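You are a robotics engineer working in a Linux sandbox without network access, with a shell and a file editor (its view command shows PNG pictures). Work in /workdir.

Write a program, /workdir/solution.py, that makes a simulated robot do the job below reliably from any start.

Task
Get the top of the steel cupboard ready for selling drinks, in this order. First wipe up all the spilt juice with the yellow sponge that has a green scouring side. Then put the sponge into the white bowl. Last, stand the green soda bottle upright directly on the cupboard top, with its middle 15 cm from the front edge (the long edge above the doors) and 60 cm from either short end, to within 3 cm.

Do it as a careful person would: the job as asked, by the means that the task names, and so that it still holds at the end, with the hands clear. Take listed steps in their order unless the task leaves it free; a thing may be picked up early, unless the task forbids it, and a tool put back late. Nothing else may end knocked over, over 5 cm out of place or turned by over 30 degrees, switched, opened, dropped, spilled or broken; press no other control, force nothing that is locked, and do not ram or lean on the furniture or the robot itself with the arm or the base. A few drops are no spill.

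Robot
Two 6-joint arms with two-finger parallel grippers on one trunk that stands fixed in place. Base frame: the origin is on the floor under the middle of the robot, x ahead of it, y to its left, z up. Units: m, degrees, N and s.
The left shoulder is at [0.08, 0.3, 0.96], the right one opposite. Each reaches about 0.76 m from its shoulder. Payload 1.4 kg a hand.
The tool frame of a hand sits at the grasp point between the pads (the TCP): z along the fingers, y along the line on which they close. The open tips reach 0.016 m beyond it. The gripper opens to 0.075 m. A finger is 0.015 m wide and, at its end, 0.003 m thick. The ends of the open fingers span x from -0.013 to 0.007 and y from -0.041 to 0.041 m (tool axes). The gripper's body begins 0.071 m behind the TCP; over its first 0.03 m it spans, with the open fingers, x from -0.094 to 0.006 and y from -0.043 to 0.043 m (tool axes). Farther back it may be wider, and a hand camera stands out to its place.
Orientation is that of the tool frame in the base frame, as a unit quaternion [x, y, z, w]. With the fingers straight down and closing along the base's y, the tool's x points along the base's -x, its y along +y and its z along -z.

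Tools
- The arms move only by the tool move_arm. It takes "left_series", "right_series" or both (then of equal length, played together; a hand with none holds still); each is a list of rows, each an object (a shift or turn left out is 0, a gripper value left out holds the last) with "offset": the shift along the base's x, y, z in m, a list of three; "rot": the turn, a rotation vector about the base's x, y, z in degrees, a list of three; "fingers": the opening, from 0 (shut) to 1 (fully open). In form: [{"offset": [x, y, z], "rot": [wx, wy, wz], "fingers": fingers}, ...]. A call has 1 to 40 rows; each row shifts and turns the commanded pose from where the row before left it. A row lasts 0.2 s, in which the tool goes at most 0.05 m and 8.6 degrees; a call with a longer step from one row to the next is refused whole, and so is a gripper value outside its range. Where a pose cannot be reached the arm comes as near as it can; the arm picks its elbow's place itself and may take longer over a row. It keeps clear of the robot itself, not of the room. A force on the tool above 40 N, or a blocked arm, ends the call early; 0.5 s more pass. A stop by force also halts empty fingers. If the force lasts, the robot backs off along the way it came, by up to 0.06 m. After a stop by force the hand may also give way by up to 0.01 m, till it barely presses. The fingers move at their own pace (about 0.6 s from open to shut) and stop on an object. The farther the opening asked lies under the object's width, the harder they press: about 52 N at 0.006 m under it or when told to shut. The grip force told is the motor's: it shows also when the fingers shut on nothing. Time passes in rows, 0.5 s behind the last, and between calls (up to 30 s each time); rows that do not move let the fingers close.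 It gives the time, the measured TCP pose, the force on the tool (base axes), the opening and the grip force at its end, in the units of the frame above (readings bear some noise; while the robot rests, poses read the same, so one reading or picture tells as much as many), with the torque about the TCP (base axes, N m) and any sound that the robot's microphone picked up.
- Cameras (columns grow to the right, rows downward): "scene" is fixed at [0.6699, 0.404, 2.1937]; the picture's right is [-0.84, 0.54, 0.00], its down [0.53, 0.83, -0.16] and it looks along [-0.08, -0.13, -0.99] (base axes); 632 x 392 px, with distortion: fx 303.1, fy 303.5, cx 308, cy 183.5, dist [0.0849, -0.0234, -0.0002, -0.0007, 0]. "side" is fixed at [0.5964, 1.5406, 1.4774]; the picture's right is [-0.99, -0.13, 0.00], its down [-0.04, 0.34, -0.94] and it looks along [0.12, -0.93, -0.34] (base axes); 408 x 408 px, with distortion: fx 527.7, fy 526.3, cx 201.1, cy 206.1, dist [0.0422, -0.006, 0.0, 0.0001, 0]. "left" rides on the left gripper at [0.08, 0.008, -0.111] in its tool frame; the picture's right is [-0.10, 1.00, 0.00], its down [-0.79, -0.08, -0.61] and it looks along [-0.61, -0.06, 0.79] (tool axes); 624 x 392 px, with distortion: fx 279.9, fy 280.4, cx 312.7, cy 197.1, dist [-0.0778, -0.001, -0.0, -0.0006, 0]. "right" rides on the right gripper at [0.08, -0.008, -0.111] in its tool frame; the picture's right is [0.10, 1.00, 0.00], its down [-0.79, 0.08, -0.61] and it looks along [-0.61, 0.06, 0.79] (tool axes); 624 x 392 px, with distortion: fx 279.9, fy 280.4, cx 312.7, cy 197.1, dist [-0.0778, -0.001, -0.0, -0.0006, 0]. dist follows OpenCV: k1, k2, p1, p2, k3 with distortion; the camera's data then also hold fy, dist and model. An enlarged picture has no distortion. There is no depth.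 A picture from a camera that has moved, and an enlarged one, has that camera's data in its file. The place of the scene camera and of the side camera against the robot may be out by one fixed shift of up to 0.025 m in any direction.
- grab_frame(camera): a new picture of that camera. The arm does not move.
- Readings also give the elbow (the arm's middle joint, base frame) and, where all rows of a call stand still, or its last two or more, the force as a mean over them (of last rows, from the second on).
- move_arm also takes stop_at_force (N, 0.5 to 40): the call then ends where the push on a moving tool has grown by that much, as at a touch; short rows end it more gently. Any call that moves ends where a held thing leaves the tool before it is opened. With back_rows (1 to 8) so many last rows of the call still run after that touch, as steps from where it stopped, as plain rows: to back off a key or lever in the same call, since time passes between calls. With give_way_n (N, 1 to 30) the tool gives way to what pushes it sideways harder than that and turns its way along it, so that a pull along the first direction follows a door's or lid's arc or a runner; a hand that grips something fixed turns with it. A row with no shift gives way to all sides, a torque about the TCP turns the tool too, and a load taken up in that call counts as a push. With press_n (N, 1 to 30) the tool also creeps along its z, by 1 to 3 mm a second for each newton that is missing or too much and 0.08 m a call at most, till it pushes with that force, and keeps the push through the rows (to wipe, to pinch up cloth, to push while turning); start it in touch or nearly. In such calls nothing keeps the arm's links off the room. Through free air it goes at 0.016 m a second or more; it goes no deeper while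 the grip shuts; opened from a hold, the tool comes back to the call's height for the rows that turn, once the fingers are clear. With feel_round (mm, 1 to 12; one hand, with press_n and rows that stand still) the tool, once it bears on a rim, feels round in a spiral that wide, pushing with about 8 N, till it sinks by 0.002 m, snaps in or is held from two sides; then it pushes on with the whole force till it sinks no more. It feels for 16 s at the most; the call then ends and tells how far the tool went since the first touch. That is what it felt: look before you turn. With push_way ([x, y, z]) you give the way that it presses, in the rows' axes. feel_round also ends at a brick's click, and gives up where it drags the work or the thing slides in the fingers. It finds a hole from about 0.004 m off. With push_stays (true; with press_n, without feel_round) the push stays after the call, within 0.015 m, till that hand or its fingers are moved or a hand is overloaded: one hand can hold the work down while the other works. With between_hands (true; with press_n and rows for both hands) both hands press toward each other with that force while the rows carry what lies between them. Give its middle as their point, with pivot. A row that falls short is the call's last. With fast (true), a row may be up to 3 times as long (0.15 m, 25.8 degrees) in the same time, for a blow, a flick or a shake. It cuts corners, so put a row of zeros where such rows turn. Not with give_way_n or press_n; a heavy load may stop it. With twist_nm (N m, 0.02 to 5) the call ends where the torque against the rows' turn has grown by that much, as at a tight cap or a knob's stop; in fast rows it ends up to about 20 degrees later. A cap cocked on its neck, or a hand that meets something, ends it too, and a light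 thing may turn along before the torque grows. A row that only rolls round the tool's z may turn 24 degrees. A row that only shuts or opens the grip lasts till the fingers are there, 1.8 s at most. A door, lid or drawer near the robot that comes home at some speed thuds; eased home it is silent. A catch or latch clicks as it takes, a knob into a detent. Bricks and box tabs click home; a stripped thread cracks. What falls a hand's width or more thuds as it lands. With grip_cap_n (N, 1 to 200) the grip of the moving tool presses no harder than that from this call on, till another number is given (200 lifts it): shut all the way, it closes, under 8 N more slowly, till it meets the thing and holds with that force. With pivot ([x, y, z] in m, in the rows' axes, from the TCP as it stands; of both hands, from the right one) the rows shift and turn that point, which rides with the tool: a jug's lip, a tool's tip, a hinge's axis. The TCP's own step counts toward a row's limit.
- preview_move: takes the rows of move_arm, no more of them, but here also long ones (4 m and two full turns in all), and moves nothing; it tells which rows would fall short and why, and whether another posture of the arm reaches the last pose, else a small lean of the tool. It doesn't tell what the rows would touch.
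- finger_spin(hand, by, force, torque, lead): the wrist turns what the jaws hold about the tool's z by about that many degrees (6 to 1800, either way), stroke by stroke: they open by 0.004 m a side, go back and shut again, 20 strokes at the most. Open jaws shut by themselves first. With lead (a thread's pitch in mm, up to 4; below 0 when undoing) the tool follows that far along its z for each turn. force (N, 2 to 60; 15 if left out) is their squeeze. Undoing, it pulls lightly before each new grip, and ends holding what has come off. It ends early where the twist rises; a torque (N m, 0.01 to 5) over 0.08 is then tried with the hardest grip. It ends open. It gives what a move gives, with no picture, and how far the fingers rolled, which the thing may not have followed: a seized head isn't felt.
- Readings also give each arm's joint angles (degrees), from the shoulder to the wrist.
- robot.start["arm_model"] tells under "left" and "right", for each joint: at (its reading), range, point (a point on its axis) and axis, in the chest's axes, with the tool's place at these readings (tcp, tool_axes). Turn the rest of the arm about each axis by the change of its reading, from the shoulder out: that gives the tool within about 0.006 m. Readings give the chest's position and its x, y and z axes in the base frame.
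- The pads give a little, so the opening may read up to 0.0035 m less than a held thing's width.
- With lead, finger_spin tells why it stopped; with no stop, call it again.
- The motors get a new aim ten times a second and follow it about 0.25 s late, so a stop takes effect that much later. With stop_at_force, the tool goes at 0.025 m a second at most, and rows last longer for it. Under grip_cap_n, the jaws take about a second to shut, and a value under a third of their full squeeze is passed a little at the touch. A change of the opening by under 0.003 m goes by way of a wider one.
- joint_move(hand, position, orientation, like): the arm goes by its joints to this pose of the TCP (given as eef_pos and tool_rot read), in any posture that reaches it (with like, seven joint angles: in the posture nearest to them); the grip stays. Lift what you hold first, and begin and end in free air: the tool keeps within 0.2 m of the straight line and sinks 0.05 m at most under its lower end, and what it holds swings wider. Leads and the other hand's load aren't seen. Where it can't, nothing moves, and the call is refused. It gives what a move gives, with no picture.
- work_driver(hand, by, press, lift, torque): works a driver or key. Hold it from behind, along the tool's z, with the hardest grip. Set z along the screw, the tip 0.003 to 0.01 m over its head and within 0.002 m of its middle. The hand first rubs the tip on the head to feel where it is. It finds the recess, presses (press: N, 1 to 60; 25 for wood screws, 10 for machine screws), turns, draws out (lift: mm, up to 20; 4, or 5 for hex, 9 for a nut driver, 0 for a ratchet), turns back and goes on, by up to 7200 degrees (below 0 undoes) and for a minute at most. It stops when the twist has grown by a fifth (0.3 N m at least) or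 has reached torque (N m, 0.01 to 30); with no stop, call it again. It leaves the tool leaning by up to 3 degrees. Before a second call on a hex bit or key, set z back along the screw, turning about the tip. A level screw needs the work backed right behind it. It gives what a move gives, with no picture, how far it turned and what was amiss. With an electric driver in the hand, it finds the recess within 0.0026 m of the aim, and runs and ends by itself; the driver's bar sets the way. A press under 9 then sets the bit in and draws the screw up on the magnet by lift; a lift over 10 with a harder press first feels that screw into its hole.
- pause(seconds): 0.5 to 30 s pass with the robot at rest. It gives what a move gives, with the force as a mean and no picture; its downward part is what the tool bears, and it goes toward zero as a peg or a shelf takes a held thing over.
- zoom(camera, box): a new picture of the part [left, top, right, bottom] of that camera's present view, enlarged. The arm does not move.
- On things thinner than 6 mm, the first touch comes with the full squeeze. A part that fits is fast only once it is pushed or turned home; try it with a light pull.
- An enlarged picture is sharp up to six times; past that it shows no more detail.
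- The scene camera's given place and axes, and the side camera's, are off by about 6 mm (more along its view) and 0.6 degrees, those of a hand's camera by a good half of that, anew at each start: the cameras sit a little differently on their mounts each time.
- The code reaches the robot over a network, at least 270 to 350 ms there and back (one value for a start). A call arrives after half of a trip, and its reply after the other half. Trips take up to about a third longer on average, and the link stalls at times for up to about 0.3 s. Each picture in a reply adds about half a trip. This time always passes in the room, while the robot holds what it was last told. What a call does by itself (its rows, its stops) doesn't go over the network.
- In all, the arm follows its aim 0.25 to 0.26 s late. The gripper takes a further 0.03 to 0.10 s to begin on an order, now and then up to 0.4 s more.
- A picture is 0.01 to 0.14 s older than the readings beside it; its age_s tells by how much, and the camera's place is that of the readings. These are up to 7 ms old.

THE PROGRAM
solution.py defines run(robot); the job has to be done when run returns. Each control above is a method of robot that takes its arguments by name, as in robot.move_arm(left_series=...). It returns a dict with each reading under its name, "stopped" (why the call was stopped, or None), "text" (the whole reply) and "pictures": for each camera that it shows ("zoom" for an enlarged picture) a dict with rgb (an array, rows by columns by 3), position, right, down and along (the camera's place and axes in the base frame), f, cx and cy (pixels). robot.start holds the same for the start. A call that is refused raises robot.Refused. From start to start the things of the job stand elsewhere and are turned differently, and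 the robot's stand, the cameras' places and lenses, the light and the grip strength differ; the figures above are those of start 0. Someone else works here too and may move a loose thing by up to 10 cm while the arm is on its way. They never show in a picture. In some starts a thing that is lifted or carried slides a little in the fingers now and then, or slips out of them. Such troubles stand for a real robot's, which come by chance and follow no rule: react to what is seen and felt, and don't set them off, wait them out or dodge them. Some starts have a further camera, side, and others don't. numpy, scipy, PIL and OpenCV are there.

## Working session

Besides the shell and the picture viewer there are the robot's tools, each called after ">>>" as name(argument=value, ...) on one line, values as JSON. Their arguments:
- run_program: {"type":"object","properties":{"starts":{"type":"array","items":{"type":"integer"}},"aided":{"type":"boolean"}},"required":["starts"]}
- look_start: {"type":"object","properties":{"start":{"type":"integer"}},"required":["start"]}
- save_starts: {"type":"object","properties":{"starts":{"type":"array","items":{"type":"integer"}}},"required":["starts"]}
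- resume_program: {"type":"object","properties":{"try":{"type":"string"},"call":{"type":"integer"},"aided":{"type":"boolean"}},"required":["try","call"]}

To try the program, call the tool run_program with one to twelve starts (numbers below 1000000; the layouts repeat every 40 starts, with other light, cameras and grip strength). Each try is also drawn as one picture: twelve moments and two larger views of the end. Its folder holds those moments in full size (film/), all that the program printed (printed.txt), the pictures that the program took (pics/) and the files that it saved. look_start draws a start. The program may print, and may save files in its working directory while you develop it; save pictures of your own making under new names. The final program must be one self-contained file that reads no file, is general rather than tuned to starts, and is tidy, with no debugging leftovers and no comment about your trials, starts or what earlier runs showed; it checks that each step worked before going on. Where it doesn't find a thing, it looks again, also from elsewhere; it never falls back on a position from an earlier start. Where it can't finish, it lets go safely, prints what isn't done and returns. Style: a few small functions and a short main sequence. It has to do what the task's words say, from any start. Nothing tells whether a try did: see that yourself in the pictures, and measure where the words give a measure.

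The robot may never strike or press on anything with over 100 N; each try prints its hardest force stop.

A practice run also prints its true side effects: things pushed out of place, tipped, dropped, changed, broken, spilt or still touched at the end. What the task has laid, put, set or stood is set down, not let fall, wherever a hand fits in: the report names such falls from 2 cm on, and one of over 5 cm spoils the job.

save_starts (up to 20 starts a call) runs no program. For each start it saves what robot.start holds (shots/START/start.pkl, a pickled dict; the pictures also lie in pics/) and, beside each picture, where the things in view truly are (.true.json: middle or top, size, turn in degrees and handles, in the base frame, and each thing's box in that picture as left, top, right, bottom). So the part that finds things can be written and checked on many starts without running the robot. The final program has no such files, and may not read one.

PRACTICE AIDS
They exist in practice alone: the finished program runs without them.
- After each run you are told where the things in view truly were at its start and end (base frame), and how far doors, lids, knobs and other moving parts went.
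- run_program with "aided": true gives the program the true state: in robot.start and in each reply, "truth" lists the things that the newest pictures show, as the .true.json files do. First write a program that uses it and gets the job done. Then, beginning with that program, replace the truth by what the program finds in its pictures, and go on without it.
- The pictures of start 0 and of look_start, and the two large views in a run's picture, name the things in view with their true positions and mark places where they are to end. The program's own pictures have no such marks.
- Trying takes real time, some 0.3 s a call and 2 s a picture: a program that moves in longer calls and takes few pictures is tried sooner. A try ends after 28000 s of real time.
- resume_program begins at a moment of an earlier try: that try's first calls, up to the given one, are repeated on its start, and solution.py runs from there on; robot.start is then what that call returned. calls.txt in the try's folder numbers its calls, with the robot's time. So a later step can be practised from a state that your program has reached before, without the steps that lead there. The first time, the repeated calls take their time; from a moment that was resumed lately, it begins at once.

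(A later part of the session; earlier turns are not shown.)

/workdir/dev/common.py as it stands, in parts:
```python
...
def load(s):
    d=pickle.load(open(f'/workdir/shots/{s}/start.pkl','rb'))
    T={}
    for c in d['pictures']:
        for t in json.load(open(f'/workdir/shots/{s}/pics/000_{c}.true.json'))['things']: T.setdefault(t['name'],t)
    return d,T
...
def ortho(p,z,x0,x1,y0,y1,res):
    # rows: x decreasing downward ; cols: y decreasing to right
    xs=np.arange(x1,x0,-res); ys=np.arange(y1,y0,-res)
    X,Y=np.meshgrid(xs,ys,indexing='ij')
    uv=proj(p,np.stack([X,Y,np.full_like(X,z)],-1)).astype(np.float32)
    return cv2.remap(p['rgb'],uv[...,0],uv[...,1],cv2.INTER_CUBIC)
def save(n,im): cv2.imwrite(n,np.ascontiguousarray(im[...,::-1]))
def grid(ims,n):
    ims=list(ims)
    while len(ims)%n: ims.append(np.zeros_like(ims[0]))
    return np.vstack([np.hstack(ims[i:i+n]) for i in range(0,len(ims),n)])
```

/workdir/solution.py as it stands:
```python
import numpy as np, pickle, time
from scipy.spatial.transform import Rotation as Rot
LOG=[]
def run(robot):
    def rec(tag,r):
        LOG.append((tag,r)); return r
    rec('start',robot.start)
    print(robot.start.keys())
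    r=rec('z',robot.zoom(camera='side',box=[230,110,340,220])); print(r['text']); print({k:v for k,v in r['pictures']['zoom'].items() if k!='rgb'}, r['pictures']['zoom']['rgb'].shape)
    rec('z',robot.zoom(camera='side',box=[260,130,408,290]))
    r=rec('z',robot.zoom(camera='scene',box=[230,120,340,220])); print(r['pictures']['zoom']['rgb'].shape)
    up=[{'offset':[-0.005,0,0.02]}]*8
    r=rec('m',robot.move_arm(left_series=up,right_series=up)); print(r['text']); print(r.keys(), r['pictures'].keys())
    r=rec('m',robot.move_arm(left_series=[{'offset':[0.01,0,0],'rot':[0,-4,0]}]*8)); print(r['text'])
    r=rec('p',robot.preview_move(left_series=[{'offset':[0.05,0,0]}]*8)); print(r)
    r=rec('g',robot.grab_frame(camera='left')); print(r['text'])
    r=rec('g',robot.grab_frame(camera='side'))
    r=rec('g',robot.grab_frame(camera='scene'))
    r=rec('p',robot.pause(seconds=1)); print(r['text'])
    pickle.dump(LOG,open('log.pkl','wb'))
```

View /workdir/dev/v.png

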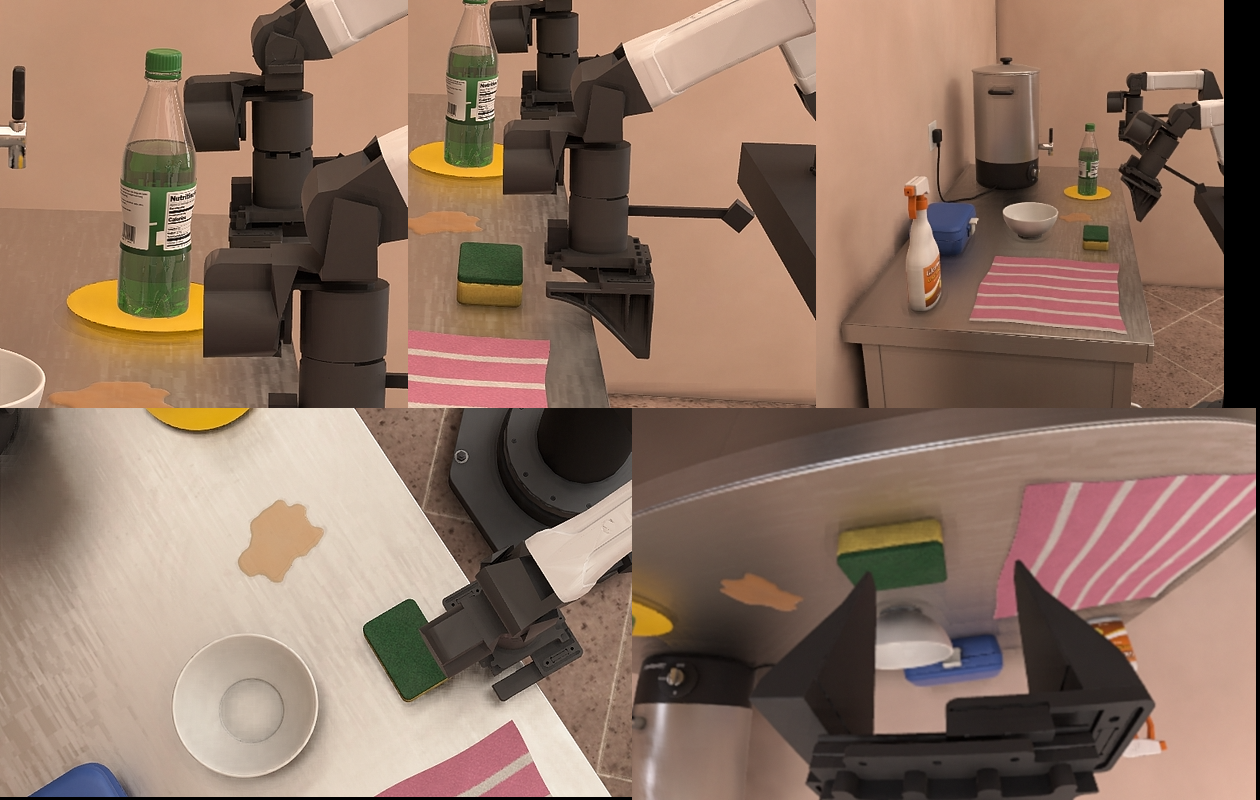

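```bash
cd /workdir/dev; cat > lib0.py <<'E'
import numpy as np, pickle, time
from scipy.spatial.transform import Rotation as Rot
np.set_printoptions(precision=4,suppress=True,linewidth=200)
SIDE={'left':1,'right':-1}
UP,FORE,L45=0.264,0.25224,0.0738
WT=np.array([0.044,0,0.1665])
def ik(hand,p,R):
    W=p-R@WT-[0.06,0.3*SIDE[hand],0.96]
    az=np.arctan2(W[1],W[0])
    phi,a,b=Rot.from_matrix(Rot.from_euler('z',-az).as_matrix()@R).as_euler('YXZ')
    phi=(phi+np.pi/4)%(2*np.pi)-np.pi/4
    h=np.hypot(W[0],W[1])-0.02-L45*np.sin(phi); v=W[2]-L45*np.cos(phi)
    d=np.hypot(h,v)
    if d>UP+FORE: return None
    bend=np.arccos((d*d-UP*UP-FORE*FORE)/(2*UP*FORE))
    q2=np.arctan2(h,v)-np.arctan2(FORE*np.sin(bend),UP+FORE*np.cos(bend))
    q3=bend+np.radians(13.76)
    return np.degrees([az,q2,q3,phi-q2-q3,a,b])
def fk(hand,q):
    az,q2,q3,q4,a,b=np.radians(q); phi=q2+q3+q4; f=q2+q3-np.radians(13.76)
    h=0.02+UP*np.sin(q2)+FORE*np.sin(f)+L45*np.sin(phi); v=UP*np.cos(q2)+FORE*np.cos(f)+L45*np.cos(phi)
    R=Rot.from_euler('z',az).as_matrix()@Rot.from_euler('YXZ',[phi,a,b]).as_matrix()
    return np.array([0.06+h*np.cos(az),0.3*SIDE[hand]+h*np.sin(az),0.96+v])+R@WT,R
def tool(heading,pitch,roll=0):
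    return Rot.from_euler('ZYZ',[heading,180-pitch,roll],degrees=True).as_matrix()
def pose(r,h): return np.array(r[h+'_eef_pos']),Rot.from_quat(r[h+'_tool_rot']).as_matrix()
def rv(A,B): return Rot.from_matrix(A@B.T).as_rotvec(degrees=True)
class Bot:
    def __init__(s,robot):
        s.robot=robot; s.r=robot.start; s.log=[('start',robot.start,None)]
        s.cmd={h:pose(s.r,h) for h in SIDE}
    def rec(s,tag,r):
        if 't' in r: s.r=r
        s.log.append((tag,r,dict(s.cmd))); return r
    def rows(s,h,poses,fingers=None,**kw):
        rows=[];p0,R0=s.cmd[h]
        for p,R in poses:
            rows.append({'offset':(p-p0).tolist(),'rot':rv(R,R0).tolist()}); p0,R0=p,R
            if fingers is not None: rows[-1]['fingers']=fingers
        s.cmd[h]=(p0,R0)
        for i in range(0,len(rows),40):
            r=s.rec('move',s.robot.move_arm(**{h+'_series':rows[i:i+40]},**kw))
            for k in r:
                if 'out of reach' in k: print('  !!',k,r[k])
            if r['stopped']: print('  stopped',r['stopped']); break
        return r
    def goto(s,h,p,R,step=0.025,**kw):
        p=np.array(p,float); p0,R0=s.cmd[h]
        q0,q1=ik(h,p0,R0),ik(h,p,R)
        n=int(max(np.linalg.norm(p-p0)/step,np.linalg.norm(rv(R,R0))/5,np.abs(q1-q0).max()/6))+1
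        return s.rows(h,[fk(h,q0+(q1-q0)*k/n) for k in range(1,n+1)],**kw)
    def line(s,h,p,R=None,step=0.02,**kw):
        p=np.array(p,float); p0,R0=s.cmd[h]; R=R0 if R is None else R; w=rv(R,R0)
        n=int(max(np.linalg.norm(p-p0)/step,np.linalg.norm(w)/5))+1
        return s.rows(h,[(p0+(p-p0)*k/n,Rot.from_rotvec(w*k/n,degrees=True).as_matrix()@R0) for k in range(1,n+1)],**kw)
    def grip(s,h,f,**kw): return s.rows(h,[s.cmd[h]]*3,fingers=f,**kw)
    def show(s,h,tag=''):
        p,R=pose(s.r,h); print(tag,'t',s.r['t'],'p',p,'err mm',np.round(1000*(p-s.cmd[h][0]),1),'deg',np.round(rv(R,s.cmd[h][1]),1),'F',s.r[h+'_wrist_force'],'w',s.r[h+'_width'],s.r[h+'_grip_force'])
    def pic(s,c,box=None):
        r=s.robot.grab_frame(camera=c) if box is None else s.robot.zoom(camera=c,box=[int(v) for v in box])
        s.log.append(('pic',r,dict(s.cmd),s.r,c))
        return r['pictures'][c if box is None else 'zoom']
    def dump(s): pickle.dump(s.log,open('log.pkl','wb'))
def proj(p,P):
    P=np.asarray(P,float); q=P-p['position']
    z=q@p['along']; x=q@p['right']/z; y=q@p['down']/z
    k=p.get('dist')
    if k is not None:
        r2=x*x+y*y; g=1+k[0]*r2+k[1]*r2*r2
        x,y=x*g+2*k[2]*x*y+k[3]*(r2+2*x*x), y*g+k[2]*(r2+2*y*y)+2*k[3]*x*y
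    return np.stack([p['cx']+p['f']*x,p['cy']+p.get('fy',p['f'])*y],-1)
def box_of(p,c,r):
    uv=proj(p,np.array(c)+r*np.array([[1,0,0],[-1,0,0],[0,1,0],[0,-1,0],[0,0,1],[0,0,-1]]))
    H,W=p['rgb'].shape[:2]
    return [*np.maximum(uv.min(0),0),*np.minimum(uv.max(0),[W,H])]
E
cat > e2.py <<'E'
def run(robot):
    b=Bot(robot); h='left'
    print(ik(h,*b.cmd[h]),robot.start['left_joint angles'])
    p,R=b.cmd[h]
    b.line(h,p+[-0.02,0,0.09]); b.show(h)
    for i in range(2): b.rows(h,[b.cmd[h]]); b.show(h,'zero')
    b.goto('right',[0.3,-0.45,1.0],tool(-20,5))
    b.pic('scene'); b.pic('scene',box_of(robot.start['pictures']['scene'],[0.66,0.3,0.9],0.38))
    for p,hd,pt,rl in [([0.42,0.3,1.05],0,15,0),([0.5,0.3,1.05],0,20,0),([0.45,0.35,1.1],20,25,0),([0.5,0.3,1.0],0,20,0),([0.45,0.2,1.05],0,20,0),([0.45,0.2,1.05],30,20,0),([0.5,0.35,1.05],-30,25,0),([0.45,0.3,1.08],0,25,40),([0.45,0.3,1.08],0,25,-40),([0.55,0.3,1.08],0,45,0),([0.45,0.3,1.1],0,45,0),([0.6,0.35,1.06],0,45,0),([0.42,0.3,1.05],0,15,0)]:
        b.goto(h,p,tool(hd,pt,rl)); b.show(h); b.pic(h)
    for d in (0.002,0.002,0.002,-0.002,-0.002,-0.002,-0.002):
        b.line(h,b.cmd[h][0]+[0,d,0]); b.show(h,'dy')
    b.dump()
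E
cat lib0.py e2.py > ../solution.py; python3 -c "
from lib0 import *
for p,hd,pt,rl in [([0.42,0.3,1.05],0,15,0),([0.5,0.3,1.05],0,20,0),([0.45,0.35,1.1],20,25,0),([0.5,0.3,1.0],0,20,0),([0.45,0.2,1.05],0,20,0),([0.45,0.2,1.05],30,20,0),([0.5,0.35,1.05],-30,25,0),([0.45,0.3,1.08],0,25,40),([0.45,0.3,1.08],0,25,-40),([0.55,0.3,1.08],0,45,0),([0.45,0.3,1.1],0,45,0),([0.6,0.35,1.06],0,45,0)]:
  q=ik('left',np.array(p),tool(hd,pt,rl)); print(q, None if q is None else fk('left',q)[0])
print(ik('right',np.array([0.3,-0.45,1.0]),tool(-20,5)))
"
```

```text
[ 0.     18.0854 66.5733 80.3413  0.      0.    ] [0.42 0.3  1.05]
[ 0.     36.2907 39.56   84.1493  0.      0.    ] [0.5  0.3  1.05]
[  6.2497  21.7478  50.5877  83.2967  -5.7652 -12.5045] [0.45 0.35 1.1 ]
[ 0.     30.11   61.6415 68.2485  0.      0.    ] [0.5 0.3 1. ]
[-14.9543  24.0026  58.8638  77.7598  -5.0634 -14.0894] [0.45 0.2  1.05]
[-15.9779  27.3654  53.3847  85.0554 -14.2372 -44.1963] [0.45 0.2  1.05]
[ 8.9645 33.5922 44.574  81.9046 15.412  36.2408] [0.5  0.35 1.05]
[-4.6175 14.7656 66.4306 73.8751 -1.9497 35.8135] [0.45 0.3  1.08]
[  4.6175  14.7656  66.4306  73.8751   1.9497 -35.8135] [0.45 0.3  1.08]
[ 0.     19.8552 67.1478 47.997   0.      0.    ] [0.55 0.3  1.08]
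[ 0.     -1.942  87.8845 49.0575  0.      0.    ] [0.45 0.3  1.1 ]
[ 6.2933 33.3406 51.7755 50.0571  4.4456  4.459 ] [0.6  0.35 1.06]
[-30.8844   7.4247  91.4585  76.2063  -0.943  -10.844 ]
```

>>> run_program(starts=[0,2,6], aided=true)

```text
start 0: the program ran to its end; ended at 52 s after 39 calls; force stops 0; side effects: sponge was laid on the spill, not wiped over it; picture: runs/004_start0/film.png
truly, at the start (base frame, m): sponge middle [0.548, 0.253, 0.916]; cereal bowl middle [0.725, 0.216, 0.934], turned -179.0 degrees; soda bottle middle [0.57, -0.15, 1.02], turned 0.0 degrees; steel cupboard top top [0.742, 0.1, 0.9], turned -90.0 degrees; plastic plate middle [0.57, -0.15, 0.906], turned 0.0 degrees; dish cloth middle [0.651, 0.519, 0.901]; lid middle [0.57, -0.15, 1.132], turned 0.0 degrees; urn tap lever middle [0.703, -0.28, 1.073], turned to 0.0 degrees (shut 0.0, open 60.0); urn heat dial middle [0.75, -0.22, 0.951], turned to 180.0 degrees (shut 180.0, open 0.0); left steel cupboard sliding door middle [0.492, 0.366, 0.528], slid to 0.0 (shut 0.0, open 0.44); right steel cupboard sliding door middle [0.514, -0.166, 0.528], slid to 0.0 (shut 0.0, open 0.44)
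truly, at the end (base frame, m): sponge middle [0.548, 0.253, 0.916]; cereal bowl middle [0.725, 0.216, 0.934], turned -179.0 degrees; soda bottle middle [0.57, -0.15, 1.02], turned 0.0 degrees; steel cupboard top top [0.742, 0.1, 0.9], turned -90.0 degrees; dish cloth middle [0.651, 0.519, 0.901]; plastic plate middle [0.57, -0.15, 0.906], turned 0.0 degrees; lid middle [0.57, -0.15, 1.132], turned 0.0 degrees; urn tap lever middle [0.703, -0.28, 1.073], turned to 0.0 degrees (shut 0.0, open 60.0)
truly, parts that move: urn tap lever turns from 0 (shut) to 60 (open) degrees: 0 at the start, 0 to 0 on the way, 0 at the end; urn heat dial turns from 180 (shut) to 0 (open) degrees: 180 at the start, 180 to 180 on the way, 180 at the end; left steel cupboard sliding door slides from 0 (shut) to 440 (open) mm: 0 at the start, 0 to 0 on the way, 0 at the end; right steel cupboard sliding door slides from 0 (shut) to 440 (open) mm: 0 at the start, 0 to 0 on the way, 0 at the end; lunch box clip turns from 0 (shut) to 95 (open) degrees: 0 at the start, 0 to 0 on the way, 0 at the end; lunch box lid turns from 0 (shut) to 105 (open) degrees: -0 at the start, -0 to -0 on the way, -0 at the end; spray bottle trigger turns from 0 (shut) to 20 (open) degrees: -0 at the start, -0 to -0 on the way, -0 at the end
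3 -5. ] deg [0.1 1.  0. ] F [-3.0, -0.3, -3.2] w 0.0751 0.2
zero t 2.8 p [0.3775 0.3009 0.9693] err mm [-1.4  1.1 -4.9] deg [0.1 0.9 0. ] F [0.4, 0.6, -1.3] w 0.0751 0.0
zero t 3.9 p [0.3775 0.3009 0.9694] err mm [-1.4  1.1 -4.8] deg [0.1 0.9 0. ] F [0.5, -0.2, -1.3] w 0.0751 0.0
 t 9.3 p [0.4193 0.3016 1.0484] err mm [-0.7  1.6 -1.6] deg [ 0.1  0.6 -0.1] F [-5.5, -1.2, -4.4] w 0.0751 0.0
 t 12.0 p [0.5018 0.2995 1.0519] err mm [ 1.8 -0.5  1.9] deg [ 0.  -0.6 -0.1] F [6.6, -0.3, 4.3] w 0.0751 0.2
 t 14.3 p [0.4501 0.3477 1.0963] err mm [ 0.1 -2.3 -3.7] deg [-0.   0.8 -0.8] F [9.1, 2.0, 7.4] w 0.0751 0.1
 t 16.7 p [0.5    0.3008 1.0059] err mm [-0.   0.8  5.9] deg [ 0.2 -0.7  0.6] F [1.4, 0.2, 3.5] w 0.0751 0.1
 t 19.0 p [0.4535 0.2006 1.0435] err mm [ 3.5  0.6 -6.5] deg [ 0.1  1.4 -0.5] F [4.2, -0.1, 1.9] w 0.0751 0.0
 t 21.7 p [0.45   0.2002 1.0518] err mm [0.  0.2 1.8] deg [-0.3 -0.1 -0.3] F [-9.5, 3.1, -7.0] w 0.0751 0.1
 t 25.9 p [0.4978 0.3495 1.0527] err mm [-2.2 -0.5  2.7] deg [ 0.3 -0.2  0.2] F [-5.0, -1.9, -2.0] w 0.0751 0.1
 t 28.1 p [0.4524 0.2998 1.0755] err mm [ 2.4 -0.2 -4.5] deg [-0.4  0.7 -0. ] F [7.5, -0.6, 4.6] w 0.0751 0.0
 t 32.7 p [0.4512 0.2992 1.0772] err mm [ 1.2 -0.8 -2.8] deg [ 0.4  0.4 -0.4] F [0.9, -0.1, -0.6] w 0.0751 0.1
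 t 35.8 p [0.5477 0.3012 1.0834] err mm [-2.3  1.2  3.4] deg [-0.4  0.1  0.1] F [2.1, 0.8, 2.3] w 0.0751 0.1
 t 38.2 p [0.4503 0.2997 1.1008] err mm [ 0.3 -0.3  0.8] deg [-0.2  0.3 -0.2] F [6.7, 0.7, 5.3] w 0.0751 0.1
 t 41.0 p [0.5994 0.3473 1.0644] err mm [-0.6 -2.7  4.4] deg [ 0.2 -0.6  0.2] F [-10.0, -1.2, -5.7] w 0.0751 0.0
 t 44.1 p [0.4212 0.3008 1.049 ] err mm [ 1.2  0.8 -1. ] deg [-0.2  0.1 -0.3] F [-1.0, -0.2, -0.4] w 0.0751 0.0
dy t 45.6 p [0.421  0.3013 1.049 ] err mm [ 1.  -0.7 -1. ] deg [-0.2  0.2 -0.1] F [1.7, 0.0, 0.5] w 0.0751 0.0
dy t 46.7 p [0.421  0.3022 1.049 ] err mm [ 1.  -1.8 -1. ] deg [-0.2  0.2  0.1] F [-0.3, -0.5, -0.4] w 0.0751 0.1
dy t 47.7 p [0.4209 0.3044 1.0491] err mm [ 0.9 -1.6 -0.9] deg [-0.1  0.2  0.2] F [0.7, -0.5, 0.7] w 0.0751 0.0
dy t 48.8 p [0.421  0.3039 1.0491] err mm [ 1.  -0.1 -0.9] deg [-0.2  0.2  0.1] F [0.9, 0.5, 0.4] w 0.0751 0.1
dy t 49.8 p [0.4208 0.3029 1.0491] err mm [ 0.8  0.9 -0.9] deg [-0.2  0.2 -0. ] F [3.1, -0.2, 2.2] w 0.0751 0.2
dy t 50.8 p [0.4205 0.302  1.0489] err mm [ 0.5  2.  -1.1] deg [-0.2  0.3 -0. ] F [-7.1, 1.8, -4.4] w 0.0751 0.0
dy t 51.9 p [0.4204 0.2989 1.049 ] err mm [ 0.4  0.9 -1. ] deg [-0.3  0.3 -0.2] F [-2.3, 1.0, -1.8] w 0.0751 0.0

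start 2: the program ran to its end; ended at 52 s after 39 calls; force stops 0; side effects: sponge was laid on the spill, not wiped over it; picture: runs/004_start2/film.png
truly, at the start (base frame, m): sponge middle [0.581, 0.319, 0.916]; cereal bowl middle [0.757, 0.272, 0.934], turned -98.0 degrees; soda bottle middle [0.57, -0.1, 1.02], turned 0.0 degrees; steel cupboard top top [0.742, 0.15, 0.9], turned -90.0 degrees; plastic plate middle [0.57, -0.1, 0.906], turned 0.0 degrees; lid middle [0.57, -0.1, 1.132], turned 0.0 degrees; urn tap lever middle [0.703, -0.23, 1.073], turned to 0.0 degrees (shut 0.0, open 60.0); dish cloth middle [0.651, 0.569, 0.901]; urn heat dial middle [0.75, -0.17, 0.951], turned to 180.0 degrees (shut 180.0, open 0.0); left steel cupboard sliding door middle [0.492, 0.416, 0.528], slid to 0.0 (shut 0.0, open 0.44); right steel cupboard sliding door middle [0.514, -0.116, 0.528], slid to 0.0 (shut 0.0, open 0.44)
truly, at the end (base frame, m): sponge middle [0.581, 0.319, 0.916]; cereal bowl middle [0.757, 0.272, 0.934], turned -98.0 degrees; soda bottle middle [0.57, -0.1, 1.02], turned 0.0 degrees; steel cupboard top top [0.742, 0.15, 0.9], turned -90.0 degrees; dish cloth middle [0.651, 0.569, 0.901]; lid middle [0.57, -0.1, 1.132], turned 0.0 degrees
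truly, parts that move: urn tap lever turns from 0 (shut) to 60 (open) degrees: 0 at the start, 0 to 0 on the way, 0 at the end; urn heat dial turns from 180 (shut) to 0 (open) degrees: 180 at the start, 180 to 180 on the way, 180 at the end; left steel cupboard sliding door slides from 0 (shut) to 440 (open) mm: 0 at the start, 0 to 0 on the way, 0 at the end; right steel cupboard sliding door slides from 0 (shut) to 440 (open) mm: 0 at the start, 0 to 0 on the way, 0 at the end; lunch box clip turns from 0 (shut) to 95 (open) degrees: 0 at the start, 0 to 0 on the way, 0 at the end; lunch box lid turns from 0 (shut) to 105 (open) degrees: -0 at the start, -0 to -0 on the way, -0 at the end
0.1  0.9  0. ] F [-3.5, -0.3, -3.8] w 0.0751 0.1
zero t 2.8 p [0.3752 0.3013 0.9713] err mm [-3.1  1.  -4.2] deg [-0.1  0.8  0.1] F [0.1, -0.2, -2.3] w 0.0751 0.1
zero t 3.8 p [0.3753 0.3013 0.9714] err mm [-3.   1.  -4.1] deg [-0.1  0.8  0.1] F [0.0, -0.9, -1.7] w 0.0751 0.2
 t 9.3 p [0.4188 0.301  1.0451] err mm [-1.2  1.  -4.9] deg [ 0.3  0.7 -0.3] F [0.7, 0.2, -2.2] w 0.0751 0.1
 t 11.6 p [0.4976 0.3006 1.0541] err mm [-2.4  0.6  4.1] deg [ 0.2 -0.5 -0.2] F [5.7, -0.2, 2.5] w 0.0751 0.1
 t 14.1 p [0.4509 0.3494 1.0964] err mm [ 0.9 -0.6 -3.6] deg [-0.4  0.7 -0.6] F [-0.9, -0.5, -1.1] w 0.0751 0.0
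 t 16.6 p [0.4986 0.3001 1.0047] err mm [-1.4  0.1  4.7] deg [ 0.1 -0.3  0.6] F [-9.2, -1.2, -4.9] w 0.0751 0.0
 t 19.0 p [0.4513 0.2    1.0438] err mm [ 1.3  0.  -6.2] deg [-0.2  1.  -0.3] F [1.9, 0.7, -2.5] w 0.0751 0.1
 t 21.6 p [0.4501 0.1999 1.0515] err mm [ 0.1 -0.1  1.5] deg [-0.6 -0.3 -0.1] F [-10.3, 4.5, -6.2] w 0.0751 0.1
 t 25.7 p [0.4956 0.3481 1.0525] err mm [-4.4 -1.9  2.5] deg [0.4 0.3 0.2] F [-11.0, -3.7, -6.3] w 0.0751 0.0
 t 27.9 p [0.4493 0.301  1.0743] err mm [-0.7  1.  -5.7] deg [-0.4  0.7  0.1] F [6.8, 0.1, 4.5] w 0.0751 0.0
 t 32.5 p [0.4497 0.2999 1.0794] err mm [-0.3 -0.1 -0.6] deg [ 0.2  0.1 -0.6] F [5.8, -1.1, 4.2] w 0.0751 0.0
 t 35.7 p [0.5454 0.3009 1.0834] err mm [-4.6  0.9  3.4] deg [-0.2  0.1  0.3] F [-7.6, 0.1, -4.3] w 0.0751 0.1
 t 38.0 p [0.4517 0.3012 1.0995] err mm [ 1.7  1.2 -0.5] deg [-0.1  0.2  0.2] F [5.7, -0.8, 4.6] w 0.0751 0.0
 t 40.9 p [0.6002 0.348  1.0613] err mm [ 0.2 -2.   1.3] deg [ 0.1 -0.4  0.1] F [-7.7, -2.3, -3.9] w 0.0751 0.1
 t 43.9 p [0.4206 0.3016 1.0473] err mm [ 0.6  1.6 -2.7] deg [-0.3  0.1 -0.3] F [-3.3, 1.1, -2.6] w 0.0751 0.0
dy t 45.4 p [0.4187 0.3027 1.0474] err mm [-1.3  0.7 -2.6] deg [-0.2  0.5 -0. ] F [2.8, -0.2, 0.7] w 0.0751 0.0
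dy t 46.5 p [0.4188 0.3032 1.0476] err mm [-1.2 -0.8 -2.4] deg [-0.2  0.4 -0. ] F [-1.9, 0.5, -2.8] w 0.0751 0.0
dy t 47.6 p [0.419  0.3046 1.0495] err mm [-1.  -1.4 -0.5] deg [-0.4  0.2  0.1] F [1.1, -0.6, 0.4] w 0.0751 0.1
dy t 48.6 p [0.419  0.3041 1.0495] err mm [-1.   0.1 -0.5] deg [-0.3  0.2 -0. ] F [-0.2, 0.3, -0.8] w 0.0751 0.0
dy t 49.7 p [0.4192 0.3027 1.0495] err mm [-0.8  0.7 -0.5] deg [-0.3  0.2 -0.2] F [-1.9, 0.5, -2.4] w 0.0751 0.1
dy t 50.7 p [0.4191 0.3004 1.0494] err mm [-0.9  0.4 -0.6] deg [-0.3  0.2 -0.2] F [2.3, 0.7, 1.4] w 0.0751 0.1
dy t 51.7 p [0.4191 0.2986 1.0496] err mm [-0.9  0.6 -0.4] deg [-0.3  0.2 -0.2] F [1.6, 0.8, 0.2] w 0.0751 0.0

start 6: the program ran to its end; ended at 52 s after 39 calls; force stops 0; side effects: sponge was laid on the spill, not wiped over it; picture: runs/004_start6/film.png
truly, at the start (base frame, m): sponge middle [0.542, 0.212, 0.916]; cereal bowl middle [0.766, 0.222, 0.934], turned 179.0 degrees; soda bottle middle [0.57, -0.15, 1.02], turned 0.0 degrees; steel cupboard top top [0.742, 0.1, 0.9], turned -90.0 degrees; plastic plate middle [0.57, -0.15, 0.906], turned 0.0 degrees; dish cloth middle [0.651, 0.519, 0.901]; lid middle [0.57, -0.15, 1.132], turned 0.0 degrees; urn tap lever middle [0.703, -0.28, 1.073], turned to 0.0 degrees (shut 0.0, open 60.0); urn heat dial middle [0.75, -0.22, 0.951], turned to 180.0 degrees (shut 180.0, open 0.0); left steel cupboard sliding door middle [0.492, 0.366, 0.528], slid to 0.0 (shut 0.0, open 0.44); right steel cupboard sliding door middle [0.514, -0.166, 0.528], slid to 0.0 (shut 0.0, open 0.44)
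truly, at the end (base frame, m): sponge middle [0.542, 0.212, 0.916]; cereal bowl middle [0.766, 0.222, 0.934], turned 179.0 degrees; soda bottle middle [0.57, -0.15, 1.02], turned 0.0 degrees; steel cupboard top top [0.742, 0.1, 0.9], turned -90.0 degrees; dish cloth middle [0.651, 0.519, 0.901]; plastic plate middle [0.57, -0.15, 0.906], turned 0.0 degrees; lid middle [0.57, -0.15, 1.132], turned 0.0 degrees; urn tap lever middle [0.703, -0.28, 1.073], turned to 0.0 degrees (shut 0.0, open 60.0)
truly, parts that move: urn tap lever turns from 0 (shut) to 60 (open) degrees: 0 at the start, 0 to 0 on the way, 0 at the end; urn heat dial turns from 180 (shut) to 0 (open) degrees: 180 at the start, 180 to 180 on the way, 180 at the end; left steel cupboard sliding door slides from 0 (shut) to 440 (open) mm: 0 at the start, 0 to 0 on the way, 0 at the end; right steel cupboard sliding door slides from 0 (shut) to 440 (open) mm: 0 at the start, 0 to 0 on the way, 0 at the end; lunch box clip turns from 0 (shut) to 95 (open) degrees: 0 at the start, 0 to 0 on the way, 0 at the end; lunch box lid turns from 0 (shut) to 105 (open) degrees: -0 at the start, -0 to -0 on the way, -0 at the end; spray bottle trigger turns from 0 (shut) to 20 (open) degrees: -0 at the start, -0 to -0 on the way, -0 at the end
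005 0.9696] err mm [-1.  -0.1 -5.8] deg [ 0.1  0.9 -0. ] F [-3.1, 0.6, -2.5] w 0.075 0.1
zero t 2.9 p [0.3762 0.3006 0.9704] err mm [-0.9  0.  -5. ] deg [ 0.1  0.9 -0. ] F [0.0, 0.0, -1.5] w 0.075 0.0
zero t 4.0 p [0.3763 0.3006 0.9705] err mm [-0.8  0.  -4.9] deg [ 0.1  0.8 -0. ] F [-0.1, 0.8, -1.8] w 0.075 0.0
 t 9.3 p [0.42   0.3003 1.0435] err mm [ 0.   0.3 -6.5] deg [ 0.   0.7 -0.2] F [-4.8, 0.9, -3.6] w 0.075 0.1
 t 11.7 p [0.4985 0.3006 1.0529] err mm [-1.5  0.6  2.9] deg [ 0.2 -0.4 -0.2] F [-11.7, 1.4, -7.2] w 0.075 0.0
 t 14.1 p [0.4534 0.3483 1.0973] err mm [ 3.4 -1.7 -2.7] deg [-0.   0.3 -0.9] F [6.0, -1.3, 4.1] w 0.075 0.0
 t 16.4 p [0.4998 0.3024 1.007 ] err mm [-0.2  2.4  7. ] deg [-0.  -0.7  0.7] F [4.7, 0.1, 4.2] w 0.075 0.0
 t 18.8 p [0.4509 0.2005 1.0425] err mm [ 0.9  0.5 -7.5] deg [ 0.   1.1 -0.2] F [-0.2, 0.8, -2.2] w 0.075 0.0
 t 21.4 p [0.4488 0.2006 1.0507] err mm [-1.2  0.6  0.7] deg [-0.  -0.2 -0.1] F [-8.3, 4.7, -6.7] w 0.075 0.0
 t 25.5 p [0.4986 0.3481 1.0515] err mm [-1.4 -1.9  1.5] deg [0.3 0.1 0.2] F [-9.5, -2.5, -6.1] w 0.075 0.1
 t 27.7 p [0.4514 0.3012 1.0778] err mm [ 1.4  1.2 -2.2] deg [0.  0.5 0.1] F [4.1, -0.4, 2.9] w 0.075 0.0
 t 32.2 p [0.4501 0.2988 1.077 ] err mm [ 0.1 -1.2 -3. ] deg [ 0.6  0.3 -0.4] F [2.5, 0.0, 0.6] w 0.075 0.1
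 t 35.6 p [0.5487 0.3017 1.0822] err mm [-1.3  1.7  2.2] deg [-0.2 -0.1  0.5] F [7.1, 0.3, 4.6] w 0.075 0.0
 t 37.9 p [0.4533 0.3005 1.1002] err mm [3.3 0.5 0.2] deg [-0.2 -0.5  0.4] F [5.0, 0.2, 3.8] w 0.075 0.1
 t 40.7 p [0.5988 0.3481 1.0625] err mm [-1.2 -1.9  2.5] deg [ 0.  -0.4  0.3] F [-10.2, -2.4, -5.1] w 0.075 0.0
 t 43.6 p [0.422  0.3009 1.048 ] err mm [ 2.   0.9 -2. ] deg [ 0.   0.1 -0.3] F [7.5, 0.5, 4.2] w 0.075 0.1
dy t 45.2 p [0.4213 0.302  1.0469] err mm [ 1.3  0.  -3.1] deg [ 0.   0.3 -0.2] F [4.9, -0.5, 1.8] w 0.075 0.0
dy t 46.2 p [0.4213 0.3028 1.0471] err mm [ 1.3 -1.2 -2.9] deg [ 0.   0.3 -0.1] F [3.0, -1.4, 2.4] w 0.075 0.0
dy t 47.3 p [0.4213 0.3035 1.0471] err mm [ 1.3 -2.5 -2.9] deg [ 0.   0.3 -0.1] F [3.7, -0.7, 2.5] w 0.075 0.0
dy t 48.3 p [0.4212 0.3032 1.0475] err mm [ 1.2 -0.8 -2.5] deg [ 0.   0.2 -0.1] F [4.2, -0.9, 2.7] w 0.075 0.0
dy t 49.4 p [0.4213 0.3019 1.0474] err mm [ 1.3 -0.1 -2.6] deg [ 0.   0.2 -0.3] F [4.3, 0.1, 3.6] w 0.075 0.1
dy t 50.4 p [0.4209 0.3011 1.0474] err mm [ 0.9  1.1 -2.6] deg [ 0.   0.2 -0.3] F [3.7, 1.3, 2.9] w 0.075 0.1
dy t 51.5 p [0.4206 0.2992 1.047 ] err mm [ 0.6  1.2 -3. ] deg [ 0.   0.3 -0.3] F [4.0, 0.8, 2.8] w 0.075 0.1
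```

```bash
cd /workdir/dev; python3 -c "
from common import *
L=pickle.load(open('../runs/004_start6/log.pkl','rb'))
ims=[cv2.resize(e[1]['pictures']['left']['rgb'][::-1,::-1],None,fx=0.66,fy=0.66,interpolation=cv2.INTER_AREA) for e in L if e[0]=='pic' and e[4]=='left']
save('v.png',grid(ims[:12],3))
"
```

```text
(no output)
```

View /workdir/dev/v.png

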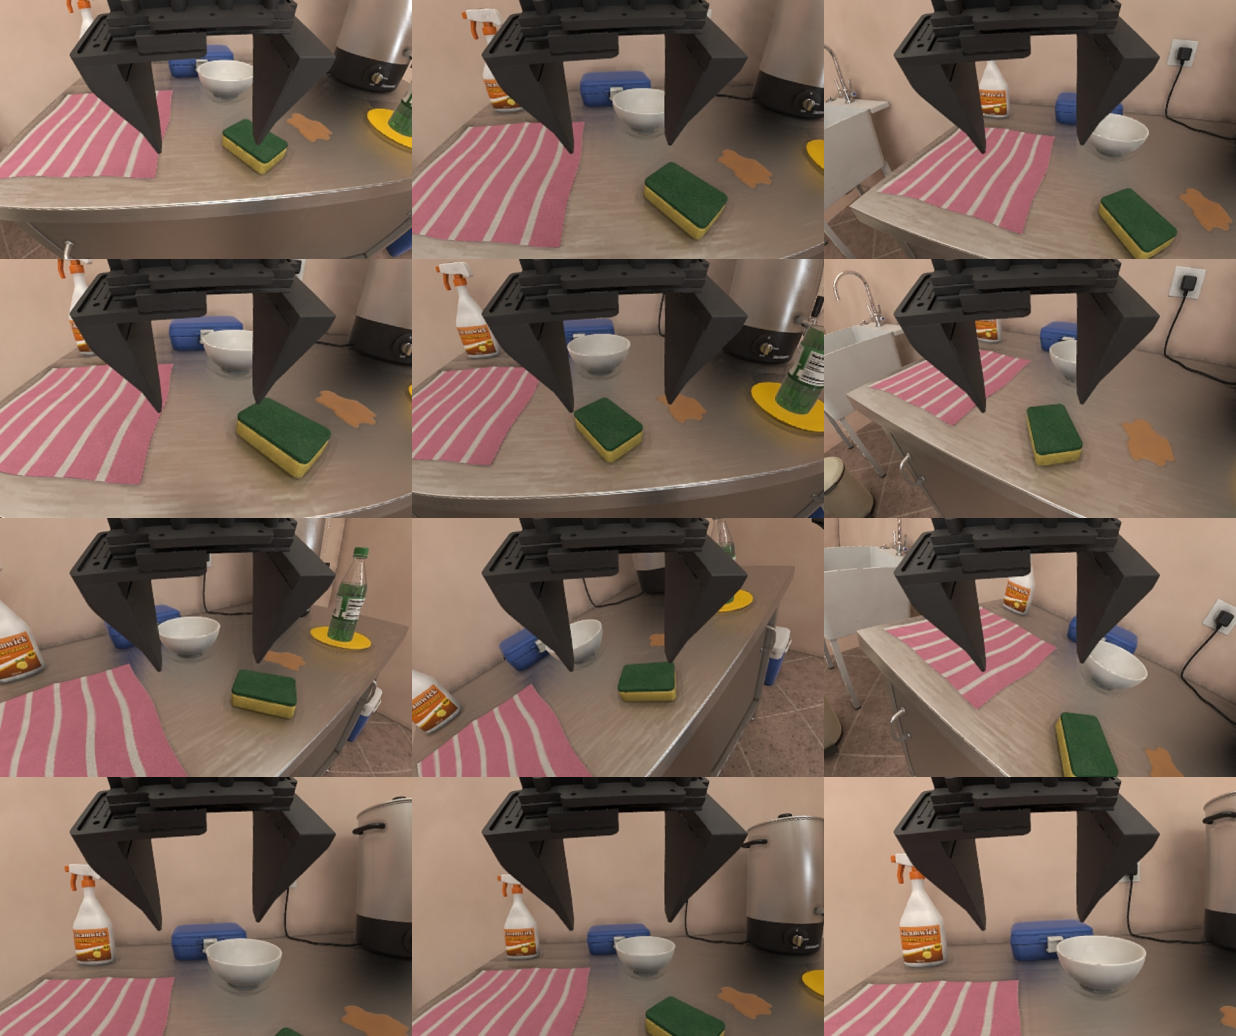

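```bash
cd /workdir/dev; cat > ov.py <<'E'
from common import *
def shapes(T):
    S=[]
    c=np.array(T['sponge']['corners']);c[:,2]=0.931;S.append(c)
    S.append(np.array(T['dish cloth']['corners']))
    a=np.linspace(0,6.283,40);ring=np.stack([np.cos(a),np.sin(a),0*a],1)
    S.append(np.r_[T['cereal bowl']['centre'][:2],0.968]+0.075*ring)
    S.append(np.r_[T['plastic plate']['centre'][:2],0.913]+0.077*ring)
    S.append(np.r_[T['lid']['centre'][:2],1.14]+0.016*ring)
    t=np.array(T['steel cupboard top']['top']);S.append(t+np.array([[-.302,.6,0],[-.302,-.6,0],[.298,-.6,0],[.298,.6,0]]))
    return S
def draw(p,S,im=None,col=(0,255,255)):
    im=p['rgb'].copy() if im is None else im
    for s in S:
        s=np.vstack([np.linspace(s[i],s[(i+1)%len(s)],30 if len(s)<10 else 2) for i in range(len(s))])
        q=s-p['position'];z=q@p['along']
        ok=(z>0.02)&(np.hypot(q@p['right'],q@p['down'])<1.75*z)
        uv=proj(p,s)
        for i in range(len(s)-1):
            if ok[i] and ok[i+1]: cv2.line(im,tuple(np.int32(uv[i]*16)),tuple(np.int32(uv[i+1]*16)),col,1,cv2.LINE_AA,4)
    return im
if __name__=='__main__':
    ims=[]
    for s in (0,2,6):
        d,T=load(s)
        L=pickle.load(open(f'../runs/004_start{s}/log.pkl','rb'))
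        P=[e[1]['pictures']['left'] for e in L if e[0]=='pic' and e[4]=='left']
        ims+=[draw(P[i],shapes(T))[::-1,::-1] for i in (4,6)]
    save('v.png',grid(ims,2))
E
python3 ov.py
```

```text
(no output)
```

View /workdir/dev/v.png

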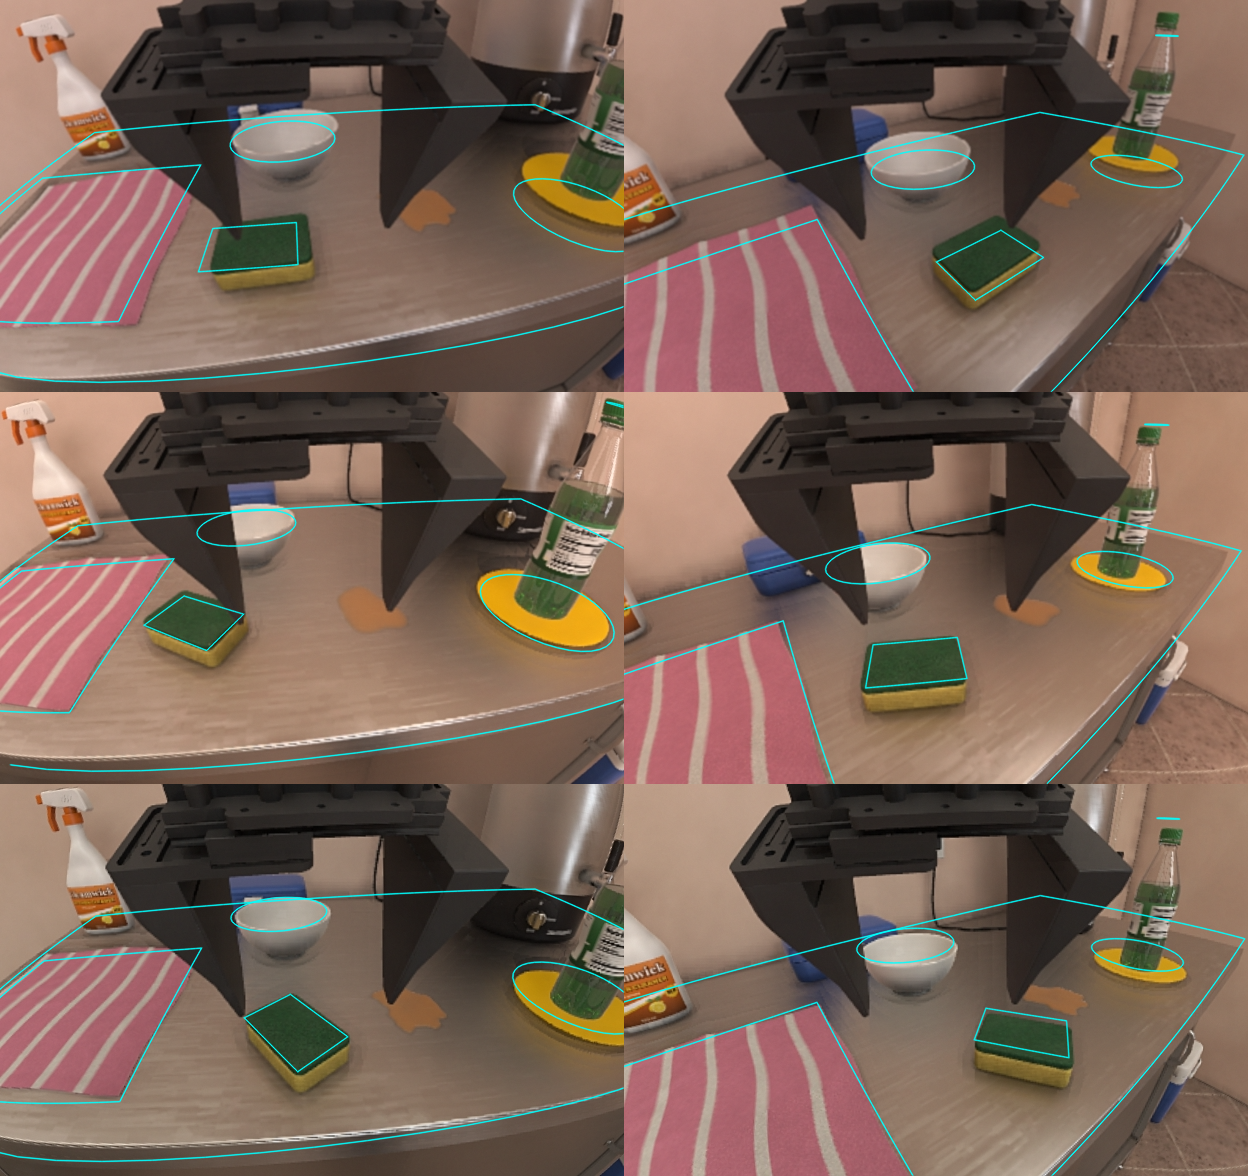

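```bash
cd /workdir/dev; cat > m1.py <<'E'
from common import *
from scipy import ndimage as ni
np.set_printoptions(precision=3,suppress=True,linewidth=200)
res=0.002
acc=0;cnt=0;st={}
for s in range(40):
    d,T=load(s);p=d['pictures']['scene'];top=np.array(T['steel cupboard top']['top'])
    def patch(c,z,r): return ortho(p,z,c[0]-r,c[0]+r,c[1]-r,c[1]+r,0.001).astype(float)+1
    # plate centre offset
    c=T['plastic plate']['centre'];im=patch(c,0.913,0.13)
    m=((im[...,2]/im[...,1]<0.42)&(im[...,0]>im[...,1])&(im[...,1]>70)).astype(np.uint8)
    cs=max(cv2.findContours(m,0,1)[0],key=cv2.contourArea);(u,v),r=cv2.minEnclosingCircle(cs)
    off=np.array([0.13-v*0.001,0.13-u*0.001]);sc=r*0.001/0.078
    c0=np.array(c[:2])
    big=ortho(p,0.9,top[0]+off[0]-0.4,top[0]+off[0]+0.4-1e-6,top[1]+off[1]-0.7,top[1]+off[1]+0.7-1e-6,res).astype(float)
    ok=(big.sum(2)>0)[...,None];acc=acc+big*ok;cnt=cnt+ok
    def col(c,z): 
        im=patch(np.array(c[:2])+off,z,0.006);return np.median(im.reshape(-1,3),0)
    steel=col(top+[-0.24,-0.1,0],0.9)
    for n,v in dict(sponge=col(T['sponge']['centre'],0.932),juice=col(top+[-0.142,-0.05,0],0.9),bowl=col(T['cereal bowl']['centre'],0.915),cap=col(T['lid']['centre'],1.14),steel2=col(top+[0.15,-0.1,0],0.9),steel3=col(top+[-0.04,-0.17,0],0.9)).items():
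        st.setdefault(n,[]).append(np.r_[np.log(v[0]/v[1]/(steel[0]/steel[1])),np.log(v[2]/v[1]/(steel[2]/steel[1])),v[1]/steel[1]])
    st.setdefault('steel',[]).append(np.r_[np.log(steel[0]/steel[1]),np.log(steel[2]/steel[1]),steel[1]])
    st.setdefault('off',[]).append(np.r_[off,r])
for n,v in st.items(): v=np.array(v);print(n,v.min(0),np.median(v,0),v.max(0))
A=acc/np.maximum(cnt,1);save('v.png',cv2.resize(A.astype(np.uint8),None,fx=1.6,fy=1.6))
g=A.mean(2)
col=g[:,330:420].mean(1);dg=np.abs(np.diff(col));print('front',0.4-(np.argmax(dg[320:])+320.5)*res,'back',0.4-(np.argmax(dg[:80])+.5)*res)
row=g[325:340].mean(0);dg=np.abs(np.diff(row));print('left',0.7-(np.argmax(dg[:70])+.5)*res,'right',0.7-(np.argmax(dg[630:])+630.5)*res)
E
python3 m1.py
```

```text
sponge [-0.527 -0.402  0.281] [-0.483 -0.366  0.366] [-0.452 -0.335  0.441]
juice [ 0.103 -0.275  0.693] [ 0.14  -0.213  0.773] [ 0.211 -0.173  0.813]
bowl [-0.042 -0.007  0.757] [-0.011  0.008  0.878] [0.003 0.037 1.028]
cap [-0.589 -0.537  0.502] [-0.48  -0.455  0.575] [-0.437 -0.427  0.627]
steel2 [ 0.019 -0.053  0.554] [ 0.051 -0.031  0.719] [0.096 0.004 0.899]
steel3 [-0.001 -0.032  0.718] [ 0.015 -0.012  0.919] [0.064 0.002 1.042]
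steel [  0.026  -0.208 154.   ] [  0.111  -0.127 178.   ] [  0.207  -0.082 214.   ]
off [-0.024 -0.03  74.648] [ 0.003 -0.005 76.537] [ 0.021  0.022 79.884]
front -0.29500000000000004 back 0.317
left 0.607 right -0.603
```

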